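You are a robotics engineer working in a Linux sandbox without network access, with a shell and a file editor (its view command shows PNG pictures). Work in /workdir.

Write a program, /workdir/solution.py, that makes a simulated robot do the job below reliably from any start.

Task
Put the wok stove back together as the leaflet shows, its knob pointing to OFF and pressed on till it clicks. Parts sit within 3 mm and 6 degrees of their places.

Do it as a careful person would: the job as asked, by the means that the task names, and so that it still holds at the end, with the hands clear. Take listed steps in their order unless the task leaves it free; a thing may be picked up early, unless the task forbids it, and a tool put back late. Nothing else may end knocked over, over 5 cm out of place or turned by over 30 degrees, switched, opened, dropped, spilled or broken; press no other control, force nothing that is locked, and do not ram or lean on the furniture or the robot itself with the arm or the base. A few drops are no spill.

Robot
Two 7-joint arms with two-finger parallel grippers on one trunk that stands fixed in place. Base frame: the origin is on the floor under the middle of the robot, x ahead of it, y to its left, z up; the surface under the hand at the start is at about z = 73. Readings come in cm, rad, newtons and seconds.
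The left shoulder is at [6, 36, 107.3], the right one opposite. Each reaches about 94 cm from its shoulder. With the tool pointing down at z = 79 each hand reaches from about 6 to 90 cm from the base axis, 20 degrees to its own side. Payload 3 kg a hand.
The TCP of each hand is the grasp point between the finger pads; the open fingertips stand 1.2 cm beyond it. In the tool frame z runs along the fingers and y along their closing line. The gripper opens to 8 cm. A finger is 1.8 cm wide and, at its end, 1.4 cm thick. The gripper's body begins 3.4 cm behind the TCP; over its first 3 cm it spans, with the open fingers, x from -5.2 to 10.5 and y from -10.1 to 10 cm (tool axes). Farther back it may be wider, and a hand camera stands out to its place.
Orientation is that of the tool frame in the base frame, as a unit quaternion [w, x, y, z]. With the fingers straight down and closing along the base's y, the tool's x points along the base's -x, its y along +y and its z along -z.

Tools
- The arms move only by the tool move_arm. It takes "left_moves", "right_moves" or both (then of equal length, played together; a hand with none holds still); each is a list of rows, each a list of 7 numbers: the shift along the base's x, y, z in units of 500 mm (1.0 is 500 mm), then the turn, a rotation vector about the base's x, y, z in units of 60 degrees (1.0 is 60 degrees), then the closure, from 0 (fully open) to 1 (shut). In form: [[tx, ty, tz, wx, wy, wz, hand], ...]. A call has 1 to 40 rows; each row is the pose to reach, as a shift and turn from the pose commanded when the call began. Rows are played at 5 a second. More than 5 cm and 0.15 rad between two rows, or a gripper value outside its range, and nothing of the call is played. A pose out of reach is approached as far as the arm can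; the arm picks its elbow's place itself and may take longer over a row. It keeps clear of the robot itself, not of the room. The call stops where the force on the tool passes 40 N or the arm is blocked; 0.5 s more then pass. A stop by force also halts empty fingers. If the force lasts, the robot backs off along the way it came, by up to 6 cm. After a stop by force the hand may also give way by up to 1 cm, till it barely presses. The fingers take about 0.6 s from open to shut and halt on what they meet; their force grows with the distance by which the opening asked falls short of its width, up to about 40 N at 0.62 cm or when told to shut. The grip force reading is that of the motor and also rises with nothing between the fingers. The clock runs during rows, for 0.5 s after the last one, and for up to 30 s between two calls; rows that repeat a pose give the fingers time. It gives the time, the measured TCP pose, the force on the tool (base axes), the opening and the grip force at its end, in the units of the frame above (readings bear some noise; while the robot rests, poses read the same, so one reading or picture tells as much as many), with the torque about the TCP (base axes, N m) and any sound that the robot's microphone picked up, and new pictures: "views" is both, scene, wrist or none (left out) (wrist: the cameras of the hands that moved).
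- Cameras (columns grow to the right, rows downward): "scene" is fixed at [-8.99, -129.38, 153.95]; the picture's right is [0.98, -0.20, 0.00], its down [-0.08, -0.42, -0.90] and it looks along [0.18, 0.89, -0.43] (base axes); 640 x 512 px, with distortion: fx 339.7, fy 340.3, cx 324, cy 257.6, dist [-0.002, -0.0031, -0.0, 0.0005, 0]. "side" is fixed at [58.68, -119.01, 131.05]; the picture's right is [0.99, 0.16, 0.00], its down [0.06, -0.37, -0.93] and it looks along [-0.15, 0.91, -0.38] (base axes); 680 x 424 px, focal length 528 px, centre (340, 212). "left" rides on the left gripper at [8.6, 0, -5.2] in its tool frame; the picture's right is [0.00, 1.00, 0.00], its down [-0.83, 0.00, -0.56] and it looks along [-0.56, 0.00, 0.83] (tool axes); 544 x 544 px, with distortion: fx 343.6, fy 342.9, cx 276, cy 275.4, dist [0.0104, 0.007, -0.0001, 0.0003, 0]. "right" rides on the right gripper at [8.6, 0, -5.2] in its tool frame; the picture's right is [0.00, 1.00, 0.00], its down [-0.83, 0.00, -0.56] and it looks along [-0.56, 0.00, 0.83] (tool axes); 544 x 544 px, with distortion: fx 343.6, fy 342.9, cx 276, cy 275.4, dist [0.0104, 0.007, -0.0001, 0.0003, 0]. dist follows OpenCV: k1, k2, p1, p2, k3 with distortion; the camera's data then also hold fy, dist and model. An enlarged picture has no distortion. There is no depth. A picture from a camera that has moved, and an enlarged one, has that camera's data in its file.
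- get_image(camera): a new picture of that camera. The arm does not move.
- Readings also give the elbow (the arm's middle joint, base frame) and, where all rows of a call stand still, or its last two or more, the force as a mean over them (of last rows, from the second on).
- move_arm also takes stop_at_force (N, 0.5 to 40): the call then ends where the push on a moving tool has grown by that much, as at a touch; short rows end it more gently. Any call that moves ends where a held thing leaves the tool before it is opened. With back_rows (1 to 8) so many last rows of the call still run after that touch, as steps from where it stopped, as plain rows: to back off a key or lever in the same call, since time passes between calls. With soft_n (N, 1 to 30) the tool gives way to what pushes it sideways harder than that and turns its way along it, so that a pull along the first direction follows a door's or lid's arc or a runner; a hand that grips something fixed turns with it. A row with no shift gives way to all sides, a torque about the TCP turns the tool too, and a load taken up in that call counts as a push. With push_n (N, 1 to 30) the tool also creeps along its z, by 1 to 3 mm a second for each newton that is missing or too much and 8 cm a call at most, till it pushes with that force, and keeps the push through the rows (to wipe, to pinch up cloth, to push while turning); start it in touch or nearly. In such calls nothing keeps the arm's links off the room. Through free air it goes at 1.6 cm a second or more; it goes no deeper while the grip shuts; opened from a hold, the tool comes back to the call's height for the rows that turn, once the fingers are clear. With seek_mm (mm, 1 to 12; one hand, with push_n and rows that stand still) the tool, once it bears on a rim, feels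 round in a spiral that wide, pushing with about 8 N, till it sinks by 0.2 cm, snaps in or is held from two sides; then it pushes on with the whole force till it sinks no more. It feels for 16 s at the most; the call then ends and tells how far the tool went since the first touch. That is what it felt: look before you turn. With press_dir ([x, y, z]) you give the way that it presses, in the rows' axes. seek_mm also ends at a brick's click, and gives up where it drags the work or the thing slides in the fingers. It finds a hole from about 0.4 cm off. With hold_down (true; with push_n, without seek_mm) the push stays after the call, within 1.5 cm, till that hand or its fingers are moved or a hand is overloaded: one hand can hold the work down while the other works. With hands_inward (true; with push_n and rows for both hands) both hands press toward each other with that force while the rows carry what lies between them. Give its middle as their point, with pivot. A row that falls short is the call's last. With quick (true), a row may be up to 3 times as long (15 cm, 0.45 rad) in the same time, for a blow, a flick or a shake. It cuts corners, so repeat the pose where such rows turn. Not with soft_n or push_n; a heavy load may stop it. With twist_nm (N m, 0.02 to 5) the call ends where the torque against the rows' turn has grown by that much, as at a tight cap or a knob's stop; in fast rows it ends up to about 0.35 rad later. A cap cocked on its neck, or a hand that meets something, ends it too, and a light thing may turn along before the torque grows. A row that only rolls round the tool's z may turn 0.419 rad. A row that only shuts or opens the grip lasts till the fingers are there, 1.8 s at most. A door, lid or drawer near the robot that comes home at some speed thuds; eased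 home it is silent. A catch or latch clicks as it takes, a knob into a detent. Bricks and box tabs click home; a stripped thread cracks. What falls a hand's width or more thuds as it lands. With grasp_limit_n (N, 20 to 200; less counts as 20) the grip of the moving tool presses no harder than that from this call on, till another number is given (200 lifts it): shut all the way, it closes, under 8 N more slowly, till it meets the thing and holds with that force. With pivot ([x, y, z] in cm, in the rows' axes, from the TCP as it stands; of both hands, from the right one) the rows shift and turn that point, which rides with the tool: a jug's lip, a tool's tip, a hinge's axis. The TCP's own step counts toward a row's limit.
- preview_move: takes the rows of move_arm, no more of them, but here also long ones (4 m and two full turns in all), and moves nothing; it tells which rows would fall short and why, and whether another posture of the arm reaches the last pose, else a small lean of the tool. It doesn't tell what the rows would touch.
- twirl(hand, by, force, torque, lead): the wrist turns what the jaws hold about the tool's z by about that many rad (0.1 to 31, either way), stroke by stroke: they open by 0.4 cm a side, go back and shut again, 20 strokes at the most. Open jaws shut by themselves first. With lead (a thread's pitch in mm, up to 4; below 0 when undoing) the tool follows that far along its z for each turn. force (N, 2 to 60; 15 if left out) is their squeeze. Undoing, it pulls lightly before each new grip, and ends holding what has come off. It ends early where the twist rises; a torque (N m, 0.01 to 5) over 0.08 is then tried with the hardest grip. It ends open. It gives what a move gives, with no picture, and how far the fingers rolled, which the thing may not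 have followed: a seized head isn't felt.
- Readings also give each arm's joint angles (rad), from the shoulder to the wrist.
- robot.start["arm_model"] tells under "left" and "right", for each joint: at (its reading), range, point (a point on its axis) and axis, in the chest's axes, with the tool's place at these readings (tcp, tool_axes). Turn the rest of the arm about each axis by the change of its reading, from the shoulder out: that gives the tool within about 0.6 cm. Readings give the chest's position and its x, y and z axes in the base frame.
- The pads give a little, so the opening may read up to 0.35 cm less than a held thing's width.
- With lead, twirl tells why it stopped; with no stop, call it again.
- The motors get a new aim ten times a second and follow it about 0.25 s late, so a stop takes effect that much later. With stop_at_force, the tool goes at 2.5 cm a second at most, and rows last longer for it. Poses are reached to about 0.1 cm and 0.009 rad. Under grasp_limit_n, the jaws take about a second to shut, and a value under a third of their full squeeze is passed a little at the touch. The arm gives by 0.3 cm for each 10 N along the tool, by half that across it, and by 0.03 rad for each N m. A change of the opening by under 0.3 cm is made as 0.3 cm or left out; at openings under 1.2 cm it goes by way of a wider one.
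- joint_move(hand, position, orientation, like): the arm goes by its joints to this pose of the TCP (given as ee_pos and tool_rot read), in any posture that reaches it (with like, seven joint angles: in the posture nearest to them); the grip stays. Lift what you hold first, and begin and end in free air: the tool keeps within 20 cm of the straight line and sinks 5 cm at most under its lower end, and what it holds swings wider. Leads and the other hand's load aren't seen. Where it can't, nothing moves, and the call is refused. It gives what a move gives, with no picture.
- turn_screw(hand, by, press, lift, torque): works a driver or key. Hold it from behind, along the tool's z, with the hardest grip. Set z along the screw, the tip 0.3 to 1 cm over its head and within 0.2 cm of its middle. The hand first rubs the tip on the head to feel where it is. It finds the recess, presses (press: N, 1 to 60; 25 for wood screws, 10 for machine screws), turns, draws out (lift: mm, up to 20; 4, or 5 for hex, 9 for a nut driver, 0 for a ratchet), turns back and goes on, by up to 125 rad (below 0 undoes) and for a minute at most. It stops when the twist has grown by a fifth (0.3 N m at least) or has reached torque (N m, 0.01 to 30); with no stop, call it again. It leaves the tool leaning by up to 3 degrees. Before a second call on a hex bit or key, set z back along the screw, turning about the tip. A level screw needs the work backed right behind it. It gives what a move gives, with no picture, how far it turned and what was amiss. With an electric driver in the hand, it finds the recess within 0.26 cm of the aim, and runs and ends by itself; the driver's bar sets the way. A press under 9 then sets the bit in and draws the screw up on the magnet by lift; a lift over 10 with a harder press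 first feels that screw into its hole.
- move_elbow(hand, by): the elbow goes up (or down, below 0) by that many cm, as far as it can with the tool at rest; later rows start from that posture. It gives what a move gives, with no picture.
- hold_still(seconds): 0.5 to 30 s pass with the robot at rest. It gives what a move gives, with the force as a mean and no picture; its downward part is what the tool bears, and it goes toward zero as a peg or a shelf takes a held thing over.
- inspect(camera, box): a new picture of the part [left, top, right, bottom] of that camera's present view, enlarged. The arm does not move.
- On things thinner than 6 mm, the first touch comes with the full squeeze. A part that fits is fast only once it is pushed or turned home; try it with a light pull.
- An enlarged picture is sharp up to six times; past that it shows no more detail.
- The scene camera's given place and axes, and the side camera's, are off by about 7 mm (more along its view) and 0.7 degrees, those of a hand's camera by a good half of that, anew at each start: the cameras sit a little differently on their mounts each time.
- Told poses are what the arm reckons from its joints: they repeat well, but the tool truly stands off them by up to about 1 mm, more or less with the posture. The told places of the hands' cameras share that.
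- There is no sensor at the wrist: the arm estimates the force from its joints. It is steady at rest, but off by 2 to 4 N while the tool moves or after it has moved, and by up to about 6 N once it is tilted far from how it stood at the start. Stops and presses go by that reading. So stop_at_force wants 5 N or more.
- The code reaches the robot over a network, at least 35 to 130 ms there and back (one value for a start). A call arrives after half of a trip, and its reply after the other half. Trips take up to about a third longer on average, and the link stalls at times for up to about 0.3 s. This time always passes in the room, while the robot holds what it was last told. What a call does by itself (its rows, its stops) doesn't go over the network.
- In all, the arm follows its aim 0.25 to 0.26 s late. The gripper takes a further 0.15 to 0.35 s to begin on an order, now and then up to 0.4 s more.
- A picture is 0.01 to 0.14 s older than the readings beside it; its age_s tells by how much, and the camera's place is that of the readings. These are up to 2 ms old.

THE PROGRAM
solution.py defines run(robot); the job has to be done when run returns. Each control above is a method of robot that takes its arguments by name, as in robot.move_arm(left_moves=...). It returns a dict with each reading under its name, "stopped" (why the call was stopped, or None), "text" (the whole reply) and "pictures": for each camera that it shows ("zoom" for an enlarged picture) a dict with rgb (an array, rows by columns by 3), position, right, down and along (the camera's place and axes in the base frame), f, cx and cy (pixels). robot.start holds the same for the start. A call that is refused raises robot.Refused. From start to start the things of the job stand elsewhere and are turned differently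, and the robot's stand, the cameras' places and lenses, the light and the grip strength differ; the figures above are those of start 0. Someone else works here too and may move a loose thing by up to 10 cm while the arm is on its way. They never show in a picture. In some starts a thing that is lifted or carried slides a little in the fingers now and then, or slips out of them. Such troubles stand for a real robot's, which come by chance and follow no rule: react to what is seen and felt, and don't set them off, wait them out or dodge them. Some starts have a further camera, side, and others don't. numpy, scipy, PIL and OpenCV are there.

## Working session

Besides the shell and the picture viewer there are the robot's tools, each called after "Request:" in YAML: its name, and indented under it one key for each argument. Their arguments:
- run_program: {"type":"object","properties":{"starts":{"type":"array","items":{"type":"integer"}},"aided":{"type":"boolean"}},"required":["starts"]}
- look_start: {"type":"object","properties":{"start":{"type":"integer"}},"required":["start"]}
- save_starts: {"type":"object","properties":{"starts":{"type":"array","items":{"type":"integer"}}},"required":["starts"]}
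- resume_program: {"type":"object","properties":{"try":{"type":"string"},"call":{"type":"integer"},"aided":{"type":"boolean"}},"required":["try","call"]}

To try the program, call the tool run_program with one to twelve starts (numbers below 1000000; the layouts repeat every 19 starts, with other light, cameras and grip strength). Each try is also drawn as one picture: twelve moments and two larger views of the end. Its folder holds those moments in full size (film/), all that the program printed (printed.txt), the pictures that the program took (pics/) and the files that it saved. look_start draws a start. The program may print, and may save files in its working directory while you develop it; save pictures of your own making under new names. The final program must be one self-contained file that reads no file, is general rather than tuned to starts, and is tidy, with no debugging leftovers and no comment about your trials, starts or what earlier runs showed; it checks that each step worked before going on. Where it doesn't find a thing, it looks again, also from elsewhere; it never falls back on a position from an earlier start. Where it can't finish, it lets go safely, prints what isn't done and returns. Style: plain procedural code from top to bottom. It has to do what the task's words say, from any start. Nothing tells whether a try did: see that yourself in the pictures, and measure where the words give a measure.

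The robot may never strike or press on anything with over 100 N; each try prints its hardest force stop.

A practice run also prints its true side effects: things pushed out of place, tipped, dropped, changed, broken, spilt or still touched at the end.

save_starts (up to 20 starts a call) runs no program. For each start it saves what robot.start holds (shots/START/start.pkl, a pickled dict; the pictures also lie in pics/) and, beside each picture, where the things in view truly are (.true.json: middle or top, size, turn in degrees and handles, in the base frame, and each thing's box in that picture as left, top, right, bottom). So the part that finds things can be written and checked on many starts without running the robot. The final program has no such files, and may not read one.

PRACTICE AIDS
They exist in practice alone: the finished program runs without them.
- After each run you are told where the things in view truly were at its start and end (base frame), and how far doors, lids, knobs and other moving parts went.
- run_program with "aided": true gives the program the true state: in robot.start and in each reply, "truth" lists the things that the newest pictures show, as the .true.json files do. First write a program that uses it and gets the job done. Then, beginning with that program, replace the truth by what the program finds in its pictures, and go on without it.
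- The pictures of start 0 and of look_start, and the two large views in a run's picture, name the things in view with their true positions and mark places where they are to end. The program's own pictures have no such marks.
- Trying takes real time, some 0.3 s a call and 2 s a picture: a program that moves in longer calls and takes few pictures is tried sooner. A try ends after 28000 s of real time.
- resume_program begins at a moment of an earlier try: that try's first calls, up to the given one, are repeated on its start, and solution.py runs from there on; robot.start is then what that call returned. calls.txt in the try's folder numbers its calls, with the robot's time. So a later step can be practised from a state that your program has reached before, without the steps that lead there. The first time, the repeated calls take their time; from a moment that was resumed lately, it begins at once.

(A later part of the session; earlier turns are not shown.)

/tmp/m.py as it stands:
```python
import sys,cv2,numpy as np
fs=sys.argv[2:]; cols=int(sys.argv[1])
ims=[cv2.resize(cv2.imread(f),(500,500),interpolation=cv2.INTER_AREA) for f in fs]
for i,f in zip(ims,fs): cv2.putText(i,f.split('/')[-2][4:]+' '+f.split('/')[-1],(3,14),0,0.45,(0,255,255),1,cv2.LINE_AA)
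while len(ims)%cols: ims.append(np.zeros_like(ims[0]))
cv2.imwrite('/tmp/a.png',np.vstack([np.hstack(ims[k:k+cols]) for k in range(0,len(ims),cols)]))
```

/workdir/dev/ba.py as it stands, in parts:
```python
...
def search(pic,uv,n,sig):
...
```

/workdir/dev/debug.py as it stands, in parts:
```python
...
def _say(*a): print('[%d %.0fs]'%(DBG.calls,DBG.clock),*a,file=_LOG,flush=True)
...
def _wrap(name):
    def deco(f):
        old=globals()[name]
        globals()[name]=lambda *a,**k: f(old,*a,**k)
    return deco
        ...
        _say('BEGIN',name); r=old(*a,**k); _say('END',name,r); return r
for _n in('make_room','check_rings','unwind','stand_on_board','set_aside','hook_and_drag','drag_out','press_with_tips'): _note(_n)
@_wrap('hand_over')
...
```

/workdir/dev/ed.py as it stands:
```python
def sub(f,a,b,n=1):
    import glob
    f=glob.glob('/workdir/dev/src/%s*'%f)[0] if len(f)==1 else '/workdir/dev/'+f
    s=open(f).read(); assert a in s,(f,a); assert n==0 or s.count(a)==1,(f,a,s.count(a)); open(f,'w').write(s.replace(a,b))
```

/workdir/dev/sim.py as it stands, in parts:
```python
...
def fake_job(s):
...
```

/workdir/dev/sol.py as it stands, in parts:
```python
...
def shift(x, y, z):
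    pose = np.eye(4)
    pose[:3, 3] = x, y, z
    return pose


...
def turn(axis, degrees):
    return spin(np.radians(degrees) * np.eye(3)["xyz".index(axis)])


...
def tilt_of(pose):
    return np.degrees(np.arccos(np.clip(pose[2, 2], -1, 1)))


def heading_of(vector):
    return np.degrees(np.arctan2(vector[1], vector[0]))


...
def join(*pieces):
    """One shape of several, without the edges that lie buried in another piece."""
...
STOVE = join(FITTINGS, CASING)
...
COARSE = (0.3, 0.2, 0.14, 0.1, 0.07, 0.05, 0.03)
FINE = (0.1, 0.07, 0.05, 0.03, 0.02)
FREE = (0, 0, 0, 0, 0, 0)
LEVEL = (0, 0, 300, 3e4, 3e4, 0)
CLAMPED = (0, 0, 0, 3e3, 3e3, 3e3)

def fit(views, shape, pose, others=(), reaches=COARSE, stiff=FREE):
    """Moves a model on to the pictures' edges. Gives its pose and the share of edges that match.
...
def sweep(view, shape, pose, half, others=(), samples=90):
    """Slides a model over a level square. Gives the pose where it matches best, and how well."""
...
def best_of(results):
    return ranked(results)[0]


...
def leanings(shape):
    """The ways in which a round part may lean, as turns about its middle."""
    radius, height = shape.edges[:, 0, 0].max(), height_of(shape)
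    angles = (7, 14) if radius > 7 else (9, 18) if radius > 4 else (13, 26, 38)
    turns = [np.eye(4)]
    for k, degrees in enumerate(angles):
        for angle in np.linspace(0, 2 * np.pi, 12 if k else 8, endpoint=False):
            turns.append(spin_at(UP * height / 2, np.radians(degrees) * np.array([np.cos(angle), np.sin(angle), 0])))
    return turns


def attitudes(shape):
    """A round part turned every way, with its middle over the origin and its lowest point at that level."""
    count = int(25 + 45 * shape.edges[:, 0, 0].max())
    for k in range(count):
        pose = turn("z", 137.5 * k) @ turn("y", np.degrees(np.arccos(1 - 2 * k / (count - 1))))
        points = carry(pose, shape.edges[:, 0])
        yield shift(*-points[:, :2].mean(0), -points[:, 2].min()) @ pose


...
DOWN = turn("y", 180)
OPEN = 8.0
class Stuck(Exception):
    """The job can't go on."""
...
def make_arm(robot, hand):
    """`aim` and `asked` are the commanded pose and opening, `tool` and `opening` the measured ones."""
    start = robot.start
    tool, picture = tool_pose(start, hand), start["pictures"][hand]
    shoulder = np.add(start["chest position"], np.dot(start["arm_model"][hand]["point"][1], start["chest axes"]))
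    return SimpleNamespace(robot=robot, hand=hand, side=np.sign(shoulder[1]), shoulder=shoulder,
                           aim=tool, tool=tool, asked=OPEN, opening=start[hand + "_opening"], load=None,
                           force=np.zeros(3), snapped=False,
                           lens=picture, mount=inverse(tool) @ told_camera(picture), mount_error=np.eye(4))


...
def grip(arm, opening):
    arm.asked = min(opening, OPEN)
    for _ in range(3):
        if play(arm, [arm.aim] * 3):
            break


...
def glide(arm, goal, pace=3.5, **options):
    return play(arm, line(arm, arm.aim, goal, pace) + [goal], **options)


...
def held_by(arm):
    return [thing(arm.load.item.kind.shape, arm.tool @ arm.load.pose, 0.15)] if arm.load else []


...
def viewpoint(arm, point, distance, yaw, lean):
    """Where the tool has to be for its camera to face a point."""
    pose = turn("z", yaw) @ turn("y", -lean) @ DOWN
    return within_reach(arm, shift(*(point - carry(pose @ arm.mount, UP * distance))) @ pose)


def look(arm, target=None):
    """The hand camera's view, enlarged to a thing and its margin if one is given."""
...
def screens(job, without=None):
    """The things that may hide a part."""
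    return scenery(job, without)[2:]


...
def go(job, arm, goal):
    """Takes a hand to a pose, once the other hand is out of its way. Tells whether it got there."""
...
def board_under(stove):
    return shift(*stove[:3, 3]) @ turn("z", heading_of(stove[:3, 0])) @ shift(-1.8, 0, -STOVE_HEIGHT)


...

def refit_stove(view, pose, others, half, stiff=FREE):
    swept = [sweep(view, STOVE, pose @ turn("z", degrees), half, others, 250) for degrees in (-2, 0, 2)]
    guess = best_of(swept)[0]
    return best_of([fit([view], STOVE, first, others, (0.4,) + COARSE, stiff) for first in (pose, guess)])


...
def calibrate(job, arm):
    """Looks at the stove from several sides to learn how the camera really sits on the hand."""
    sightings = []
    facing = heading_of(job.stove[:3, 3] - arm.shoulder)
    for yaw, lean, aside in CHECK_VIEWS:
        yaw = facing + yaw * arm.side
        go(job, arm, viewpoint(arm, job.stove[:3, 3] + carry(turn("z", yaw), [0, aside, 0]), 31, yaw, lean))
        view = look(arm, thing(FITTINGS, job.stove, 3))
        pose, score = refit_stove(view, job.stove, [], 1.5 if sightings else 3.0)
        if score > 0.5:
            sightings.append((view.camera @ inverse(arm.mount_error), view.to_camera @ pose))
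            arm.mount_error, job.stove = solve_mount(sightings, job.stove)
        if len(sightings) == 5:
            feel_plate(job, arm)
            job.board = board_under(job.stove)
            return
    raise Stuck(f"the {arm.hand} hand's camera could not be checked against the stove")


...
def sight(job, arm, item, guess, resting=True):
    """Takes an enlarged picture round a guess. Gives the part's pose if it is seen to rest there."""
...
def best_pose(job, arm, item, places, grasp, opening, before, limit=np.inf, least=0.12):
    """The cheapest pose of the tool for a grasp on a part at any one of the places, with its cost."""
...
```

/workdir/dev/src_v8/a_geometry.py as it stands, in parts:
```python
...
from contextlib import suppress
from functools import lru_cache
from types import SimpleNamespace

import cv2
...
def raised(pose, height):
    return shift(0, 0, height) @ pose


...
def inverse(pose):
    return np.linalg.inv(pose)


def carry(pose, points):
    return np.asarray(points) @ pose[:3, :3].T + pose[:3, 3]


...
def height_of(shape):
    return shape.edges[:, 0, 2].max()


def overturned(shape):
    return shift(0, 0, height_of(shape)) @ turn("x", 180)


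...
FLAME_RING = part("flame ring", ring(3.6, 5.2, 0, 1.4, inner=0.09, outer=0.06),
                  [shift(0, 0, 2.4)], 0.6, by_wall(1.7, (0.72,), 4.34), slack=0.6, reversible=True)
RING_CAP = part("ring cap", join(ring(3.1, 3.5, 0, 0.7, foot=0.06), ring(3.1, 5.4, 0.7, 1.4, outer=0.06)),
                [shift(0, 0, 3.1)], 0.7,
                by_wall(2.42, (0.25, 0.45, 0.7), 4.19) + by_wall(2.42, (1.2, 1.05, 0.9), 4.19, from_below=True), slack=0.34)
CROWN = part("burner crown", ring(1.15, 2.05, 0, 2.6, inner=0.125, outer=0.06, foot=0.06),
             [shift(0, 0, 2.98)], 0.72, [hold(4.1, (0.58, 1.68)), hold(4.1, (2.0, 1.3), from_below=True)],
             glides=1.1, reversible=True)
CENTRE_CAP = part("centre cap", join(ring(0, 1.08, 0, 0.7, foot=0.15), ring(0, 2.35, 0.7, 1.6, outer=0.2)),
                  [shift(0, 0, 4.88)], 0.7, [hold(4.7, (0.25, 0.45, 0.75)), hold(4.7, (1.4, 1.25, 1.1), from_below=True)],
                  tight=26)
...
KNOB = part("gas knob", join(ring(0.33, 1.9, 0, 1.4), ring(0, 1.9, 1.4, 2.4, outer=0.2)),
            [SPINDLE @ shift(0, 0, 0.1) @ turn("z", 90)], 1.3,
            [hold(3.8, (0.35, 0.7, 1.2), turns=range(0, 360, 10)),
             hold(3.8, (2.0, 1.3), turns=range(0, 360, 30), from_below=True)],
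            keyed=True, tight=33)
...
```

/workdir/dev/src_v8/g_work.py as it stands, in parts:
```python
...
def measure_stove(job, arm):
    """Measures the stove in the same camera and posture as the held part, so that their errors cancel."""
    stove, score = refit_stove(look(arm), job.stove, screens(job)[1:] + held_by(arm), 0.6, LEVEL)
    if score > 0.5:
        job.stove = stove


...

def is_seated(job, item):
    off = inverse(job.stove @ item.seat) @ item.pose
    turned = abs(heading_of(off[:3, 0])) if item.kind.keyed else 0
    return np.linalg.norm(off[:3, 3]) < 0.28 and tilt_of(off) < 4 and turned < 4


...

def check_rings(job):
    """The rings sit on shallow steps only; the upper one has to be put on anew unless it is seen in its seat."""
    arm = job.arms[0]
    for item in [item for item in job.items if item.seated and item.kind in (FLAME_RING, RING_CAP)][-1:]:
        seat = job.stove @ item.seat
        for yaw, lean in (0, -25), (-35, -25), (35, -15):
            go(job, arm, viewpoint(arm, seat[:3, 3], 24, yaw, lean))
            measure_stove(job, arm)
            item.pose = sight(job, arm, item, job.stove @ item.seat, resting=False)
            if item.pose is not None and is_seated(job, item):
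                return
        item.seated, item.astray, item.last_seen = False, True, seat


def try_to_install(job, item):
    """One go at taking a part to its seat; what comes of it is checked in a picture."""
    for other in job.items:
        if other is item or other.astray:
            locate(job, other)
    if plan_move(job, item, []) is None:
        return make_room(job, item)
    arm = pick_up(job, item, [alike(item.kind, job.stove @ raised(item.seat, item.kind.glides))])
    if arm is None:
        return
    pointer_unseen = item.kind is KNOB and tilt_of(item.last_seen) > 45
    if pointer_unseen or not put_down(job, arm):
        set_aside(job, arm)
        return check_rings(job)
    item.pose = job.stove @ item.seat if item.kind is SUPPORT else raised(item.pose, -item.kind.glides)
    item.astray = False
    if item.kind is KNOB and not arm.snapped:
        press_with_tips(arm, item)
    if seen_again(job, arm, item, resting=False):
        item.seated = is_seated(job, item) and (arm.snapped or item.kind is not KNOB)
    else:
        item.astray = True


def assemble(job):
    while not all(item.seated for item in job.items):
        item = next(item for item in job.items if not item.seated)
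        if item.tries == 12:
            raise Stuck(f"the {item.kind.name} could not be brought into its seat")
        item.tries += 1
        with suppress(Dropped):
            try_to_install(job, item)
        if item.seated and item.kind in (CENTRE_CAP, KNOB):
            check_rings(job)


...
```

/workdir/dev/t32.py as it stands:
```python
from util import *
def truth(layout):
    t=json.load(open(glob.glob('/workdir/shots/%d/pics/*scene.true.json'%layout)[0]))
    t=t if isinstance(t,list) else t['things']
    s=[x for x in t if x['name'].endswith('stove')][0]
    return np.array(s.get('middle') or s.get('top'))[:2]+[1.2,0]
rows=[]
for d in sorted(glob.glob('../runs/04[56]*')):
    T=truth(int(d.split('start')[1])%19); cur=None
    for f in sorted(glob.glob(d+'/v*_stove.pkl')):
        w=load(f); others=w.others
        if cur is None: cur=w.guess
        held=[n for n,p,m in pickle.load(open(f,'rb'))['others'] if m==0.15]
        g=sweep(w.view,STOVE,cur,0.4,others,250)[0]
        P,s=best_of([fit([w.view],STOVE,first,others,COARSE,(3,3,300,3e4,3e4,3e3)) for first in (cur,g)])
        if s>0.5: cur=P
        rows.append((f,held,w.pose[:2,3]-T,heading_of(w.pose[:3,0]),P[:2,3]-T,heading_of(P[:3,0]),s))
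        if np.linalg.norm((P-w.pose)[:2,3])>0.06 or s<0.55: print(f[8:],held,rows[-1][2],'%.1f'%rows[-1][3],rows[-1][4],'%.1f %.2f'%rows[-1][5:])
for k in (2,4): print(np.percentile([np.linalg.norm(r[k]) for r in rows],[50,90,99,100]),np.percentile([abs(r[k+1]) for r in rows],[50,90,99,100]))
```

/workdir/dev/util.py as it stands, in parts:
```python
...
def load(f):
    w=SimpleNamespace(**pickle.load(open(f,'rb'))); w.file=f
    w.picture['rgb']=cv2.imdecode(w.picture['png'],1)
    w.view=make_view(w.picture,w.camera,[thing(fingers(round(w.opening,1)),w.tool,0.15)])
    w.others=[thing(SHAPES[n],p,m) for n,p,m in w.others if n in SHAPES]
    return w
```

```bash
cd /workdir/dev && sed -i "s/s.get('middle') or s.get('top')/s['centre']/" t32.py && OMP_NUM_THREADS=1 timeout 550 python3 t32.py
```

```text
046_start100/v091_stove.pkl ['drip pan'] [ 0.01 -0.17] -0.5 [ 0.03 -0.1 ] -0.1 0.66
046_start100/v123_stove.pkl ['burner base'] [-0.22 -0.21] 0.6 [-0.19 -0.19] -0.1 0.43
046_start100/v127_stove.pkl ['burner base'] [-0.11 -0.35] 0.7 [ 0.08 -0.11] -0.1 0.34
046_start100/v208_stove.pkl ['burner crown'] [-0.14 -0.28] -0.0 [-0.2  -0.19] -0.0 0.36
046_start100/v212_stove.pkl ['burner crown'] [-0.16 -0.32] -0.1 [-0.15 -0.26] -0.0 0.48
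046_start100/v538_stove.pkl ['gas knob'] [-0.06  0.1 ] 0.4 [-0.04 -0.03] -0.0 0.52
046_start103/v367_stove.pkl ['wok support'] [-0.03 -0.22] 0.2 [-0.1 -0.2] -0.0 0.64
046_start103/v399_stove.pkl ['gas knob'] [ 0.04 -0.05] -0.4 [ 0.04 -0.02] 0.0 0.52
046_start104/v086_stove.pkl ['drip pan'] [0.06 0.07] -0.6 [0.13 0.13] -0.0 0.70
046_start104/v149_stove.pkl ['flame ring'] [-0.08  0.15] 0.6 [-0.02  0.09] 0.1 0.73
046_start104/v153_stove.pkl ['flame ring'] [-0.12  0.14] 0.6 [-0.05  0.09] 0.1 0.78
046_start104/v179_stove.pkl ['ring cap'] [-0.1   0.16] 0.6 [-0.03  0.1 ] 0.1 0.74
046_start104/v393_stove.pkl ['gas knob'] [0.  0.1] 0.5 [0.01 0.06] 0.0 0.52
046_start104/v397_stove.pkl ['gas knob'] [0.05 0.15] 0.1 [0.03 0.06] 0.0 0.48
046_start105/v229_stove.pkl ['centre cap'] [-0.14 -0.  ] -1.1 [0.03 0.15] 0.1 0.61
046_start105/v233_stove.pkl ['centre cap'] [0.41 0.62] 3.3 [0.01 0.16] 0.1 0.64
046_start105/v237_stove.pkl ['centre cap'] [0.2  0.41] 1.7 [0.   0.18] 0.1 0.68
046_start107/v144_stove.pkl ['flame ring'] [-0.01  0.07] 0.5 [0.05 0.02] 0.0 0.73
046_start107/v148_stove.pkl ['flame ring'] [-0.01  0.08] 0.5 [0.05 0.02] 0.0 0.74
046_start107/v171_stove.pkl ['ring cap'] [-0.01 -0.04] 0.5 [0.05 0.02] 0.0 0.81
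046_start107/v175_stove.pkl ['ring cap'] [0.13 0.12] -0.6 [0.05 0.05] 0.0 0.81
046_start107/v402_stove.pkl ['gas knob'] [0.17 0.09] 0.1 [0.07 0.02] -0.0 0.53
046_start96/v104_stove.pkl ['drip pan'] [ 0.05 -0.2 ] 0.3 [-0.   -0.14] -0.2 0.81
046_start96/v108_stove.pkl ['drip pan'] [ 0.04 -0.2 ] 0.3 [-0.01 -0.14] -0.2 0.76
046_start96/v465_stove.pkl ['gas knob'] [ 0.09 -0.03] -0.0 [ 0.04 -0.07] -0.2 0.55
046_start97/v081_stove.pkl ['drip pan'] [-0.1   0.08] -0.2 [-0.04  0.09] 0.2 0.61
046_start97/v113_stove.pkl ['burner base'] [-0.07  0.02] -0.1 [-0.08  0.09] 0.2 0.66
046_start97/v117_stove.pkl ['burner base'] [-0.14  0.04] -0.1 [-0.1   0.04] 0.1 0.51
046_start97/v139_stove.pkl ['flame ring'] [-0.12 -0.01] -0.3 [-0.07  0.04] 0.1 0.79
046_start97/v143_stove.pkl ['flame ring'] [-0.09 -0.02] -0.3 [-0.05  0.03] 0.1 0.82
046_start97/v172_stove.pkl ['ring cap'] [-0.11 -0.03] -0.3 [-0.07  0.02] 0.1 0.83
046_start97/v411_stove.pkl [] [-0.01  0.07] -0.1 [-0.03  0.05] 0.0 0.54
046_start98/v420_stove.pkl ['gas knob'] [-0.01 -0.01] 0.1 [0.08 0.02] -0.0 0.50
046_start98/v424_stove.pkl ['gas knob'] [0.04 0.01] -0.1 [0.08 0.03] -0.0 0.52
046_start99/v114_stove.pkl ['burner base'] [-0.02  0.1 ] -0.3 [0.03 0.1 ] -0.0 0.42
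046_start99/v118_stove.pkl ['burner base'] [0.13 0.03] -0.1 [0.11 0.02] -0.0 0.44
046_start99/v299_stove.pkl ['centre cap'] [0.08 0.08] -0.1 [0.1  0.05] -0.0 0.49
046_start99/v303_stove.pkl ['centre cap'] [0.02 0.09] -0.3 [0.1  0.04] -0.1 0.44
046_start99/v351_stove.pkl ['wok support'] [0.09 0.09] -0.4 [0.05 0.03] -0.0 0.81
046_start99/v355_stove.pkl ['wok support'] [0.06 0.1 ] -0.4 [0.   0.05] -0.0 0.81
046_start99/v416_stove.pkl ['wok support'] [0.09 0.02] 0.3 [ 0.11 -0.04] -0.0 0.80
046_start99/v478_stove.pkl ['gas knob'] [0.09 0.12] 0.4 [0.07 0.01] -0.0 0.62
[0.11 0.22 0.35 0.74] [0.08 0.28 0.67 3.35]
[0.11 0.21 0.27 0.3 ] [0.05 0.12 0.18 0.21]
```

```bash
cd /workdir/dev && grep -E "calibrated|rise|stove 0|lower|SEATED" ../runs/046_start100/log.txt | head -30 | cut -c1-150; cd ../runs/046_start100; python3 /tmp/m.py 3 $PWD/d123_stove.jpg $PWD/d127_stove.jpg $PWD/d208_stove.jpg $PWD/d212_stove.jpg $PWD/d538_stove.jpg $PWD/../046_start99/d303_stove.jpg
```

```text
[31 73s] rise 0.23
[31 73s] calibrated right [79.05  2.95 81.17] t0.0 h-0.0 [0.29 0.14 0.26]
[68 136s] rise 0.01
[68 136s] calibrated left [79.2   2.9  81.29] t0.0 h-0.1 [ 0.13  0.21 -0.36]
[91 174s]   stove 0.67 [79.11  2.83 81.29] t0.0 h-0.5 moved [-0.09 -0.08 -0.  ]
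[95 179s]   stove 0.76 [79.19  2.9  81.29] t0.0 h-0.0 moved [ 0.07  0.07 -0.  ]
[101 188s] lower short -0.03 off [ 0.07 -0.05 -0.  ] yaw -0 reach 3.7
[106 194s] SEATED drip pan [ 0.07 -0.05  0.01] t0.2 h-2.2
[123 227s]   stove 0.57 [78.88  2.79 81.29] t0.0 h0.6 moved [-0.31 -0.11 -0.  ]
[127 232s]   stove 0.61 [78.99  2.65 81.29] t0.0 h0.7 moved [ 0.11 -0.14  0.  ]
[130 240s] lower short -0.05 off [-0.05  0.12 -0.05] yaw 46 reach 6.4
[135 246s] SEATED burner base [-0.04  0.11 -0.12] t0.1 h0.9
[150 272s]   stove 0.77 [79.14  2.87 81.29] t0.0 h-0.4 moved [ 0.15  0.22 -0.  ]
[154 275s]   stove 0.70 [79.09  2.96 81.29] t0.0 h0.3 moved [-0.05  0.09 -0.  ]
[160 283s] lower short -0.06 off [-0.01  0.02 -0.06] yaw 120 reach 2.3
[165 290s] SEATED flame ring [ 0.01 -0.   -0.1 ] t0.1 h30.7
[181 320s]   stove 0.71 [79.06  2.96 81.29] t0.0 h0.1 moved [-0.03 -0.01 -0.  ]
[185 324s]   stove 0.72 [79.09  2.97 81.29] t0.0 h0.2 moved [ 0.03  0.01 -0.  ]
[189 330s] lower short -0.11 off [ 0.06 -0.02 -0.1 ] yaw 119 reach 2.0
[194 336s] SEATED ring cap [ 0.13 -0.03 -0.1 ] t0.1 h28.2
[208 361s]   stove 0.56 [78.96  2.72 81.29] t0.0 h-0.0 moved [-0.13 -0.24 -0.  ]
[212 364s]   stove 0.56 [78.94  2.68 81.29] t0.0 h-0.1 moved [-0.02 -0.04  0.  ]
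[218 372s] lower short -0.12 off [-0.02  0.04 -0.12] yaw 45 reach 4.3
[223 379s] SEATED burner crown [ 0.07  0.07 -0.07] t0.1 h-59.2
[339 684s]   stove 0.68 [79.14  2.91 81.29] t0.0 h-0.1 moved [ 0.2   0.23 -0.  ]
[340 684s] NOT SEATED ring cap [ 0.29 -0.05 -0.2 ] t0.2 h-3.4
[342 687s]   stove 0.71 [79.11  2.91 81.29] t0.0 h-0.1 moved [-0.02  0.01 -0.  ]
[343 687s] SEATED ring cap [ 0.17 -0.09 -0.09] t0.0 h-0.2
[364 730s]   stove 0.82 [79.2   2.9  81.29] t0.0 h-0.0 moved [ 0.09 -0.02 -0.  ]
[368 734s]   stove 0.82 [79.19  2.94 81.29] t0.0 h-0.0 moved [-0.01  0.04  0.  ]
```

View /tmp/a.png

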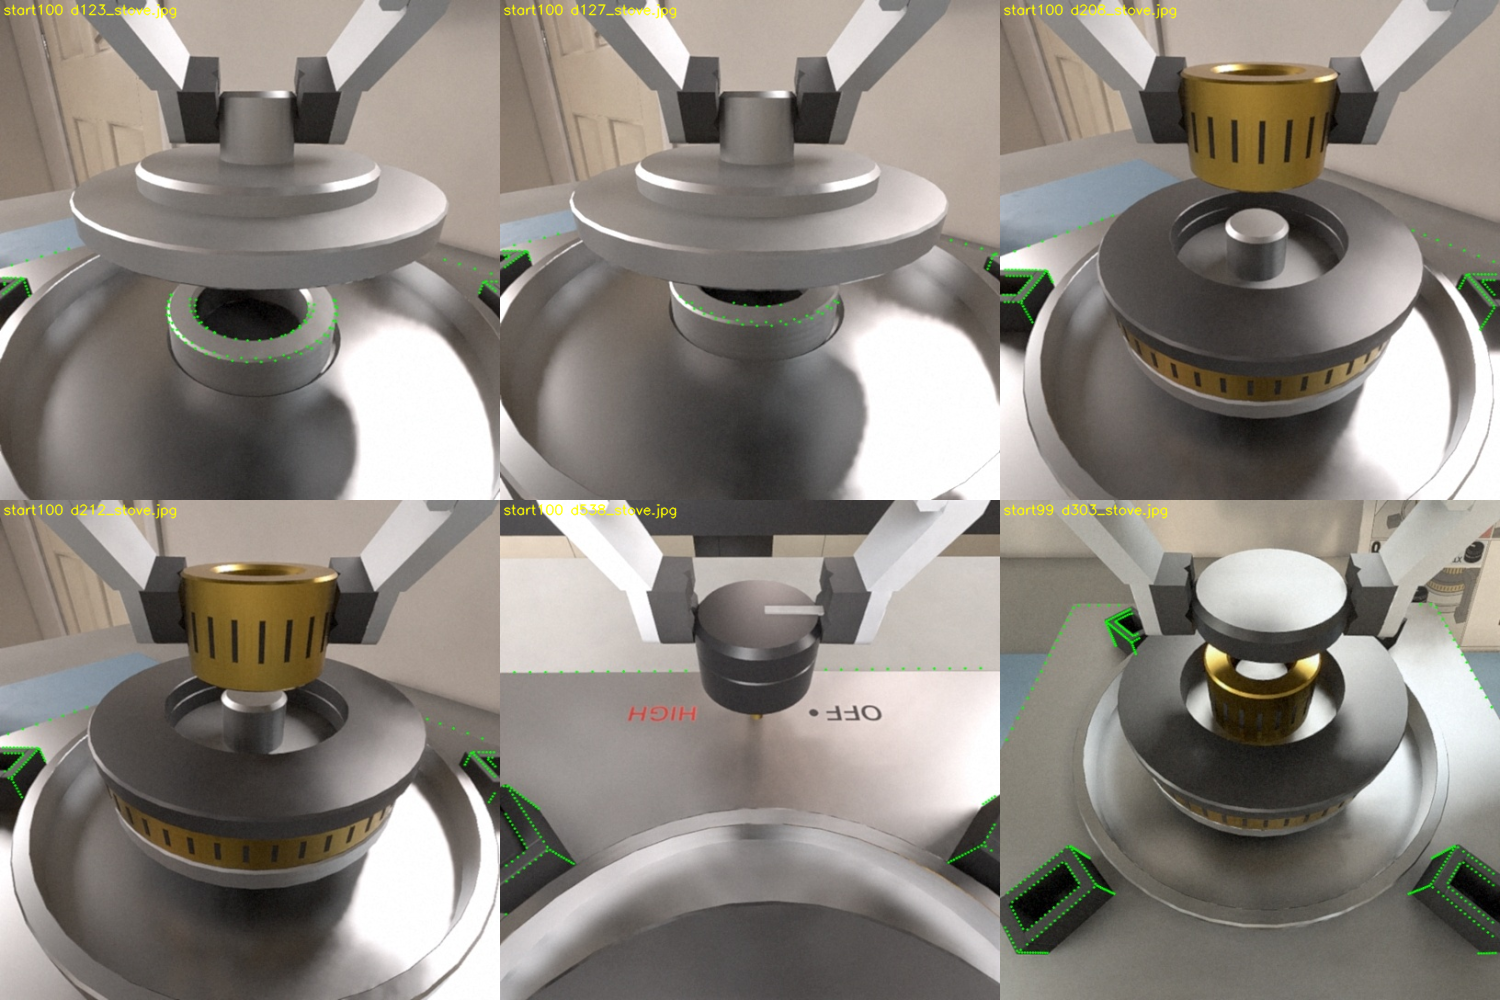

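```bash
cd /workdir/dev && cat > t33.py <<'E'
from util import *
import re
from collections import defaultdict
rows=[]
for d in sorted(glob.glob('../runs/04[56]*')):
    own={}
    for l in open(d+'/log.txt'):
        m=re.search(r'calibrated (\w+) \[(.*?)\] t\S+ h(\S+)',l)
        if m: own[m.group(1)]=shift(*map(float,m.group(2).split()))@turn('z',float(m.group(3)))
    for f in sorted(glob.glob(d+'/v*_stove.pkl')):
        w=load(f); others=w.others; cur=own[w.hand]
        held=[n for n,p,m in pickle.load(open(f,'rb'))['others'] if m==0.15]
        g=sweep(w.view,STOVE,cur,0.6,others,250)[0]
        P,s=best_of([fit([w.view],STOVE,first,others,COARSE,(0,0,300,3e4,3e4,float(sys.argv[1]))) for first in (cur,g)])
        s0=fit([w.view],STOVE,w.pose,others,FINE[3:],LEVEL)[1]
        rows.append((f,held,(w.pose-cur)[:2,3],heading_of(w.pose[:3,0]),(P-cur)[:2,3],heading_of(P[:3,0]),s,s0))
        if np.linalg.norm((P-cur)[:2,3])>0.16 or s<0.55: print(f[8:],held,rows[-1][2],'%.1f'%rows[-1][3],rows[-1][4],'%.1f %.2f (%.2f)'%rows[-1][5:])
for k in (2,4): print(np.percentile([np.linalg.norm(r[k]) for r in rows],[50,90,99,100]),np.percentile([abs(r[k+1]) for r in rows],[50,90,99,100]))
print(np.mean([r[-2] for r in rows]),np.mean([r[-1] for r in rows]))
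E
OMP_NUM_THREADS=1 timeout 550 python3 t33.py 3000
```

```text
046_start100/v339_stove.pkl [] [ 0.09 -0.04] -0.1 [ 0.17 -0.01] -0.0 0.76 (0.68)
046_start98/v420_stove.pkl ['gas knob'] [0.02 0.05] 0.1 [-0.02 -0.  ] -0.1 0.54 (0.46)
046_start98/v424_stove.pkl ['gas knob'] [0.07 0.07] -0.1 [-0.02  0.01] -0.1 0.53 (0.53)
[0.05 0.1  0.29 0.62] [0.08 0.28 0.67 3.35]
[0.04 0.09 0.13 0.17] [0.06 0.12 0.21 0.23]
0.7886926729501328 0.7707959601189006
```

```bash
cd /workdir/dev && cat ed.py && cat sim.py && python3 - <<'E'
from ed import sub
sub('a','''CLAMPED = (''','''SLIDING = (0, 0, 300, 3e4, 3e4, 3e3)
CLAMPED = (''') if 'CLAMPED = (' in open('src/a_geometry.py').read() else sub('b','''CLAMPED = (''','''SLIDING = (0, 0, 300, 3e4, 3e4, 3e3)
CLAMPED = (''')
sub('d','''    """`aim` and `asked` are the commanded pose and opening, `tool` and `opening` the measured ones."""''',
'''    """`aim` and `asked` are the commanded pose and opening, `tool` and `opening` the measured ones.

    `stove` is where the stove stands by this arm's own camera and joints.
    """''')
sub('d','force=np.zeros(3), snapped=False,','force=np.zeros(3), snapped=False, stove=None,')
sub('e','''def refit_stove(view, pose, others, half, stiff=FREE):
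    swept = [sweep(view, STOVE, pose @ turn("z", degrees), half, others, 250) for degrees in (-2, 0, 2)]
    guess = best_of(swept)[0]
    return best_of([fit([view], STOVE, first, others, (0.4,) + COARSE, stiff) for first in (pose, guess)])''',
'''def refit_stove(view, pose, others, half, turns=(-2, 0, 2), stiff=FREE):
    guess = best_of([sweep(view, STOVE, pose @ turn("z", degrees), half, others, 250) for degrees in turns])[0]
    return best_of([fit([view], STOVE, first, others, (0.4,) + COARSE, stiff) for first in (pose, guess)])''')
sub('e','''            job.board = board_under(job.stove)
            return
    raise Stuck(f"the {arm.hand}''','''            arm.stove, job.board = job.stove, board_under(job.stove)
            return
    raise Stuck(f"the {arm.hand}''')
sub('g','''    stove, score = refit_stove(look(arm), job.stove, screens(job)[1:] + held_by(arm), 0.6, LEVEL)
    if score > 0.5:
        job.stove = stove
''','''    stove, score = refit_stove(look(arm), arm.stove, screens(job)[1:] + held_by(arm), 0.6, (0,), SLIDING)
    job.stove = stove if score > 0.5 else arm.stove
''')
s=open('src/g_work.py').read()
a=s.index('def check_rings'); b=s.index('def try_to_install')
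s=s[:a]+'''def nudge_poses(rim, lean):
    """Poses in which a flat side of the shut fingers touches a point of a rim; the rim's x points outward."""
    by_edge = [rim @ turn("y", -lean) @ shift(0.9, 0, 0.6) @ turn("z", degrees) for degrees in (0, 180)]
    by_back = [rim @ turn("x", side * lean) @ shift(1.45, 0, 0.6) @ turn("z", degrees)
               for side in (1, -1) for degrees in (90, -90)]
    return [pose @ DOWN for pose in by_edge + by_back]


def nudge(job, item):
    """Pushes a ring that lies off its seat to the middle; straight, or else along the gap between two supports."""
    shape, off = item.kind.shape, carry(inverse(job.stove), item.pose[:3, 3])[:2]
    for heading, lean, arm in product((heading_of(off), 90 * round(heading_of(off) / 90)), range(0, 41, 10), job.arms):
        rim = arm.stove @ item.seat @ turn("z", heading) @ shift(radius_of(shape) - 0.03, 0, height_of(shape))
        goal = best_pose(job, arm, item, nudge_poses(rim, lean), np.eye(4), 0, arm.aim)[1]
        if goal is not None:
            outside = shift(*(np.linalg.norm(off) + 0.4) * rim[:3, 0]) @ goal
            grip(arm, 0)
            if go(job, arm, raised(outside, 3)):
                if glide(arm, outside, 0.4, stop_at_force=8):
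                    glide(arm, goal, 0.1, stop_at_force=8)
                glide(arm, raised(outside, (arm.aim - outside)[2, 3]), 0.2)
                glide(arm, raised(outside, 7), 1)
            grip(arm, OPEN)
            return


def check_rings(job):
    """The rings sit loosely on shallow steps and may shift. Tells whether the upper one sits well in the end.

    It is pushed back if it can be, else it is to be put on anew unless the crown is in the fingers' way.
    """
    arm = job.arms[0]
    for item in [item for item in job.items if item.seated and item.kind in (FLAME_RING, RING_CAP)][-1:]:
        seat = job.stove @ item.seat
        for yaw, limit in (0, 0.18), (30, 0.18), (-30, 0.22), (0, 0.28):
            go(job, arm, viewpoint(arm, seat[:3, 3], 24, yaw, 5))
            measure_stove(job, arm)
            item.pose = sight(job, arm, item, job.stove @ item.seat, resting=False)
            if item.pose is not None and is_seated(job, item, limit):
                return True
            if item.pose is not None and np.linalg.norm((item.pose - seat)[:3, 3]) < 1.5 and limit < 0.28:
                nudge(job, item)
        if not any(other.seated and other.kind is CROWN for other in job.items):
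            item.seated, item.astray, item.last_seen = False, True, seat
        return False
    return True


'''+s[b:]
open('src/g_work.py','w').write(s)
sub('g','def is_seated(job, item):','def is_seated(job, item, limit=0.28):')
sub('g','np.linalg.norm(off[:3, 3]) < 0.28 and','np.linalg.norm(off[:3, 3]) < limit and')
sub('g','''        if item.seated and item.kind in (CENTRE_CAP, KNOB):
            check_rings(job)
''','''        if item.seated and item.kind is CENTRE_CAP:
            check_rings(job)
    if not check_rings(job):
        raise Stuck("the ring cap has shifted on its seat")
''')
sub('a','''def overturned(shape):''','''def radius_of(shape):
    return shape.edges[:, 0, 0].max()


def overturned(shape):''')
sub('a','from functools import lru_cache\n','from functools import lru_cache\nfrom itertools import product\n')
sub('c','radius, height = shape.edges[:, 0, 0].max(), height_of(shape)','radius, height = radius_of(shape), height_of(shape)')
sub('c','45 * shape.edges[:, 0, 0].max()','45 * radius_of(shape)')
E
sed -i "s/'drag_out','press_with_tips')/'drag_out','press_with_tips','nudge')/" debug.py; python3 build.py; cat build.py; cat droptest.py
```

```text
def sub(f,a,b,n=1):
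    import glob
    f=glob.glob('/workdir/dev/src/%s*'%f)[0] if len(f)==1 else '/workdir/dev/'+f
    s=open(f).read(); assert a in s,(f,a); assert n==0 or s.count(a)==1,(f,a,s.count(a)); open(f,'w').write(s.replace(a,b))
from util import *
KINDS={k.name:k for k in LEAFLET_ORDER}
def truth(s): return json.load(open('/workdir/shots/%d/pics/000_scene.true.json'%(s%19)))['things']
class R: pass
def fake_job(s):
    r=R(); r.start=pickle.load(open('/workdir/shots/%d/start.pkl'%s,'rb'))
    T=truth(s); st=[t for t in T if t['name']=='wok stove'][0]
    stove=shift(st['centre'][0]+1.2,st['centre'][1],81.2)
    items=[]; holders=[]
    for kind in LEAFLET_ORDER:
        ts=[t for t in T if t['name']==kind.name]
        for seat,t in zip(kind.seats,ts):
            c=np.array(t['centre']); h=kind.shape.edges[:,0,2].max()
            P=shift(c[0]+(1.2 if kind is SUPPORT else 0),c[1],c[2]-h/2)
            if t['tilt']>2:
                b=board_under(stove); d=c-b[:3,3]
                ax=np.array([0,np.sign(d[0]),0]) if abs(d[0])-17>abs(d[1])-40 else np.array([-np.sign(d[1]),0,0])
                P=spin_at(c,np.radians(t['tilt'])*ax)@P
            if kind is KNOB: P=P@turn('z',t['yaw']+180)
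            if kind is SUPPORT: holders.append(P)
            items.append(SimpleNamespace(kind=kind,seat=seat,pose=P,seated=False,astray=False,last_seen=P))
    return SimpleNamespace(arms=[make_arm(r,h) for h in('right','left')],stove=stove,board=board_under(stove),holders=holders,giving_hand=[],items=items)
if __name__=='__main__':
    for s in range(19):
        print(s,' | '.join('%s %s%s'%(t['name'].replace('wok ','').replace('burner ','')[:6],','.join('%.0f'%v for v in t['centre'][:2]),' t%d'%t['tilt'] if t['tilt'] else '') for t in truth(s) if 'leaf' not in t['name'] and 'tray' not in t['name'] and 'board' not in t['name']))
import sys,glob
src=''.join(open(f).read() for f in sorted(glob.glob('/workdir/dev/src/*.py')))
open('/workdir/dev/sol.py','w').write(src)
for a in sys.argv[1:]: src+='\n\n'+open('/workdir/dev/%s.py'%a).read()
open('/workdir/solution.py','w').write(src)
DBG.dropped=set()
def _truth(r,name):
    for t in (r.get('truth') or []):
        if t.get('name')==name: return t['centre'],t.get('tilt')
@_wrap('travel')
def _(old,arm,goal,standing):
    global play
    if not arm.load or arm.load.item.kind is SUPPORT or arm.load.item.kind.name in DBG.dropped or any(not i.seated for i in DBG.job.items[:DBG.job.items.index(arm.load.item)]): return old(arm,goal,standing)
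    item=arm.load.item; DBG.dropped.add(item.kind.name)
    rng=DBG.rng=getattr(DBG,'rng',None) or np.random.default_rng(int(1e5*DBG.job.stove[0,3])%10000)
    real=play; got=[]
    play=lambda a,p,**k: (got.extend(p),True)[1]
    old(arm,goal,standing); play=real
    far=[np.linalg.norm((p-goal)[:2,3]) for p in got]; want=rng.uniform(0,min(far[0],26))
    k=max(int(np.argmin(abs(np.array(far)-want)))-2,0); got=got[:k+5]
    if k>12: play(arm,got[:k-5]); got=got[k-5:]; k=5
    rows=[[*(p-arm.aim)[:3,3]/50,*rotation_of(p@inverse(arm.aim))/np.radians(60),1 if i<k else 1-(arm.load.width+.5)/8] for i,p in enumerate(got)]
    r=arm.robot.move_arm(**{arm.hand+'_moves':np.array(rows).tolist()}); arm.tool=tool_pose(r,arm.hand); arm.aim=arm.tool if r['stopped'] else got[-1]; arm.load=None
    grip(arm,0); item.pose,item.last_seen,item.astray=None,got[min(k+2,len(got)-1)],True
    _say('DROPPED on purpose',item.kind.name,item.last_seen[:3,3])
    raise Dropped
@_wrap('assemble')
def _(old,job):
    if SKIP: job.spare=[i for i in job.items if i.kind is SUPPORT]; [setattr(i,'seated',True) or setattr(i,'seat',inverse(job.stove)@(i.pose if i.pose is not None else shift(0,0,0))) for i in job.spare]
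    old(job)
SKIP=True
```

```bash
cd /workdir/dev && cat > t34.py <<'E'
from sim import *
for s in range(19):
    job=fake_job(s)
    for a in job.arms: a.stove=job.stove
    out=[]
    for upto in (6,11):
        for k,i in enumerate(job.items): i.seated=k<upto
        item=job.items[3]; row=''
        for h in range(0,360,30):
            item.pose=job.stove@turn('z',h+5)@shift(.25,0,0)@item.seat
            got=[]
            sol.grip=lambda *a:None
            sol.go=lambda job,arm,goal: got.append((arm,goal)) and False
            sol.nudge(job,item)
            row+=' --' if not got else ' %s%d'%(got[0][0].hand[0],round(tilt_of(got[0][1]@DOWN)/10))
        out.append(row)
    print(s,job.stove[:2,3],' | '.join(out))
E
OMP_NUM_THREADS=1 python3 t34.py
cat > shove.py <<'E'
DBG.shoves=0
@_wrap('check_rings')
def _(old,job):
    item=job.items[3]
    if job.items[5].seated and DBG.shoves<2:
        DBG.shoves+=1
        rng=np.random.default_rng(int(1e5*job.stove[0,3])%10000+DBG.shoves)
        h=rng.uniform(0,360) if DBG.shoves==1 else 90*rng.integers(4); far=rng.choice([0.27,0.33])
        real=[a.stove for a in job.arms]
        push=job.stove[:3,:3]@carry(turn('z',h),[1,0,0])
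        for a in job.arms: a.stove=shift(*-far*push)@a.stove
        item.pose=shift(*0.6*push)@job.stove@item.seat
        _say('SHOVE',-far*push); nudge(job,item)
        for a,s in zip(job.arms,real): a.stove=s
    return old(job)
E
python3 build.py debug shove
```

```text
0 [69.1 -2. ]  r0 r0 r0 r0 r0 r0 r0 r0 r0 r0 r0 r0 |  r0 r0 r1 r0 r0 r1 r0 r0 r1 r0 r0 r1
1 [74.1  3. ]  l1 l0 l0 l0 r0 r0 r0 r0 r0 r0 r0 r1 |  l1 l2 l1 l0 l0 r1 r0 r0 r1 r0 r0 l2
2 [69.1 -2. ]  r0 r0 r0 r0 r0 r0 r0 r0 r0 r0 r0 r0 |  r0 r0 r1 r0 r0 r1 r0 r0 r1 r0 r0 r1
3 [69.1 -2. ]  r0 r0 r0 r0 r0 r0 r0 r0 r0 r0 r0 r0 |  r0 r0 r1 r0 r0 r1 r0 r0 r1 r0 r0 r1
4 [69.1 -2. ]  r0 r0 r0 r0 r0 r0 r0 r0 r0 r0 r0 r0 |  r0 r0 r1 r0 r0 r1 r0 r0 r1 r0 r0 r1
5 [79.1  3. ]  l2 l2 l1 l0 l0 r0 r0 r0 r0 r1 r2 l2 |  r3 r3 l1 l0 l0 r1 r0 r0 r1 l3 r0 r3
6 [74.1  3. ]  l1 l0 l0 l0 r0 r0 r0 r0 r0 r0 r0 r1 |  l1 l2 l1 l0 l0 r1 r0 r0 r1 r0 r0 l2
7 [74.1  3. ]  l1 l0 l0 l0 r0 r0 r0 r0 r0 r0 r0 r1 |  l1 l2 l1 l0 l0 r1 r0 r0 r1 r0 r0 l2
8 [69.1 -2. ]  r0 r0 r0 r0 r0 r0 r0 r0 r0 r0 r0 r0 |  r0 r0 r1 r0 r0 r1 r0 r0 r1 r0 r0 r1
9 [69.1  8. ]  l0 l0 l0 l0 r0 r0 r0 r0 r0 r0 r0 l0 |  l0 l0 l1 l0 l0 r1 r0 r0 r1 r0 r0 l1
10 [74.1  3. ]  l1 l0 l0 l0 r0 r0 r0 r0 r0 r0 r0 r1 |  l1 l2 l1 l0 l0 r1 r0 r0 r1 r0 r0 l2
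11 [69.1  8. ]  l0 l0 l0 l0 r0 r0 r0 r0 r0 r0 r0 l0 |  l0 l0 l1 l0 l0 r1 r0 r0 r1 r0 r0 l1
12 [69.1 -2. ]  r0 r0 r0 r0 r0 r0 r0 r0 r0 r0 r0 r0 |  r0 r0 r1 r0 r0 r1 r0 r0 r1 r0 r0 r1
13 [74.1  8. ]  l0 l0 l0 l0 l0 r0 r0 r0 r0 r0 l0 l0 |  l0 l0 l1 l0 l0 r1 r0 r0 r1 r0 r0 l0
14 [69.1 -2. ]  r0 r0 r0 r0 r0 r0 r0 r0 r0 r0 r0 r0 |  r0 r0 r1 r0 r0 r1 r0 r0 r1 r0 r0 r1
15 [69.1 -2. ]  r0 r0 r0 r0 r0 r0 r0 r0 r0 r0 r0 r0 |  r0 r0 r1 r0 r0 r1 r0 r0 r1 r0 r0 r1
16 [69.1 -2. ]  r0 r0 r0 r0 r0 r0 r0 r0 r0 r0 r0 r0 |  r0 r0 r1 r0 r0 r1 r0 r0 r1 r0 r0 r1
17 [69.1  3. ]  r0 l0 r0 r0 r0 r0 r0 r0 r0 r0 r0 r0 |  l0 r0 r1 r0 r0 r1 r0 r0 r1 r0 r0 l1
18 [69.1 -2. ]  r0 r0 r0 r0 r0 r0 r0 r0 r0 r0 r0 r0 |  r0 r0 r1 r0 r0 r1 r0 r0 r1 r0 r0 r1
```

Request:
run_program:
  starts: [102]

```text
start 102: the program ran to its end; ended at 795 s after 482 calls; force stops 0; side effects: none; picture: runs/047_start102/film.png
truly, at the start (base frame, cm): drip pan middle [81.6, 40.1, 75.0], turned 118.0 degrees; burner base middle [82.8, -17.5, 76.5], turned -90.0 degrees; flame ring middle [82.8, -30.5, 74.9], turned -90.0 degrees; ring cap middle [68.8, -30.5, 74.9], turned -90.0 degrees; burner crown middle [71.3, -17.5, 75.5], turned -90.0 degrees; centre cap middle [50.1, -16.6, 73.8], turned -161.0 degrees; wok support middle [63.6, 39.0, 78.8], turned 0.0 degrees; wok support middle [63.6, 33.5, 78.8], turned 0.0 degrees; wok support middle [63.6, 28.0, 78.8], turned 0.0 degrees; wok support middle [63.6, 22.5, 78.8], turned 0.0 degrees; gas knob middle [56.3, -26.0, 75.4], turned 23.0 degrees; wok stove middle [72.9, 3.0, 78.6], turned -90.0 degrees; blue draining board middle [72.3, 3.0, 74.5], turned -90.0 degrees
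truly, at the end (base frame, cm): drip pan middle [74.2, 3.0, 82.0], turned 122.0 degrees; burner base middle [74.1, 3.1, 83.6], turned -91.0 degrees; flame ring middle [74.0, 3.1, 84.3], turned -92.0 degrees; ring cap middle [74.1, 3.0, 85.0], turned -83.0 degrees; burner crown middle [74.1, 3.1, 85.5], turned -96.0 degrees; centre cap middle [74.1, 3.0, 86.9], turned -167.0 degrees; wok support middle [67.8, 9.4, 85.8], turned 135.0 degrees; wok support middle [67.8, -3.3, 85.8], turned -135.0 degrees; wok support middle [80.4, 9.4, 85.8], turned 45.0 degrees; wok support middle [80.5, -3.3, 85.8], turned -45.0 degrees; gas knob middle [61.1, 3.0, 82.5], turned -91.0 degrees
```

```bash
cd /workdir
grep -nE "SHOVE|nudge|check_rings|SEATED ring|STOP|stove 0" runs/047_start102/log.txt | cut -c1-160 | tail -60
```

```text
31:[86 154s]   stove 0.59 [74.2   3.2  81.28] t0.0 h-0.1 moved [-0.01  0.02  0.  ]
33:[90 158s]   stove 0.65 [74.25  3.16 81.28] t0.0 h-0.1 moved [ 0.04 -0.02  0.  ]
53:[129 226s]   stove 0.83 [74.13  3.04 81.26] t0.0 h-0.1 moved [-0.01 -0.04  0.  ]
55:[133 230s]   stove 0.80 [74.13  3.06 81.26] t0.0 h-0.1 moved [ 0.   -0.02  0.  ]
66:[158 271s]   stove 0.80 [74.12  3.08 81.26] t0.0 h-0.1 moved [-0.01  0.    0.  ]
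68:[162 275s]   stove 0.80 [74.13  3.07 81.26] t0.0 h-0.1 moved [-0. -0.  0.]
79:[188 316s]   stove 0.78 [74.11  3.04 81.26] t0.0 h-0.1 moved [-0.02 -0.03  0.  ]
81:[192 320s]   stove 0.83 [74.12  3.06 81.26] t0.0 h-0.1 moved [-0.01 -0.02  0.  ]
84:[203 333s] SEATED ring cap [0.06 0.03 0.01] t0.1 h-0.6
92:[217 355s]   stove 0.81 [74.12  3.04 81.26] t0.0 h-0.0 moved [-0.01 -0.03  0.  ]
94:[221 359s]   stove 0.82 [74.15  3.06 81.26] t0.0 h-0.0 moved [ 0.02 -0.01  0.  ]
105:[245 403s]   stove 0.81 [74.22  3.21 81.28] t0.0 h-0.0 moved [0.01 0.03 0.  ]
107:[249 407s]   stove 0.85 [74.21  3.21 81.28] t0.0 h-0.0 moved [0.   0.03 0.  ]
112:[273 433s] SHOVE [0.29 0.16 0.  ]
113:[273 433s] BEGIN nudge
114:[283 458s] END nudge None
115:[283 458s] BEGIN check_rings
116:[285 461s]   stove 0.80 [74.08  3.07 81.26] t0.0 h-0.1 moved [-0.05  0.   -0.  ]
118:[286 461s] NOT SEATED ring cap [0.18 0.1  0.  ] t0.2 h1.1
119:[286 461s] BEGIN nudge
120:[296 486s] END nudge None
121:[301 498s]   stove 0.76 [74.09  3.05 81.26] t0.0 h-0.0 moved [-0.04 -0.02 -0.  ]
123:[302 498s] SEATED ring cap [ 0.13  0.07 -0.02] t0.1 h-0.0
124:[302 498s] END check_rings True
132:[319 529s]   stove 0.87 [74.27  3.24 81.28] t0.0 h-0.1 moved [0.06 0.06 0.  ]
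134:[323 533s]   stove 0.88 [74.27  3.22 81.28] t0.0 h-0.0 moved [0.06 0.04 0.  ]
145:[344 568s]   stove 0.93 [74.18  3.19 81.28] t0.0 h-0.0 moved [-0.02  0.01  0.  ]
147:[348 572s]   stove 0.91 [74.16  3.19 81.28] t0.0 h-0.0 moved [-0.05  0.01  0.  ]
158:[374 612s]   stove 0.83 [74.26  3.13 81.28] t0.0 h-0.0 moved [ 0.05 -0.05  0.  ]
160:[378 615s]   stove 0.80 [74.26  3.14 81.28] t0.0 h-0.0 moved [ 0.05 -0.04 -0.  ]
171:[404 657s]   stove 0.68 [74.27  3.18 81.28] t0.0 h-0.0 moved [0.06 0.   0.  ]
182:[433 707s]   stove 0.61 [74.15  3.06 81.26] t0.0 h-0.1 moved [ 0.02 -0.01  0.  ]
184:[437 711s]   stove 0.57 [74.21  3.08 81.26] t0.0 h-0.1 moved [0.08 0.   0.  ]
190:[453 730s] SHOVE [-0.33  0.   -0.  ]
191:[453 730s] BEGIN nudge
192:[463 756s] END nudge None
193:[463 756s] BEGIN check_rings
194:[468 768s]   stove 0.79 [74.1   3.08 81.26] t0.0 h-0.0 moved [-0.03  0.01  0.  ]
196:[469 768s] NOT SEATED ring cap [-0.17  0.05  0.  ] t0.2 h0.7
197:[469 768s] BEGIN nudge
198:[476 784s] END nudge None
199:[478 787s]   stove 0.71 [74.09  3.1  81.26] t0.0 h-0.0 moved [-0.05  0.03 -0.  ]
201:[479 787s] SEATED ring cap [-0.    0.01 -0.01] t0.1 h0.5
202:[479 787s] END check_rings True
```

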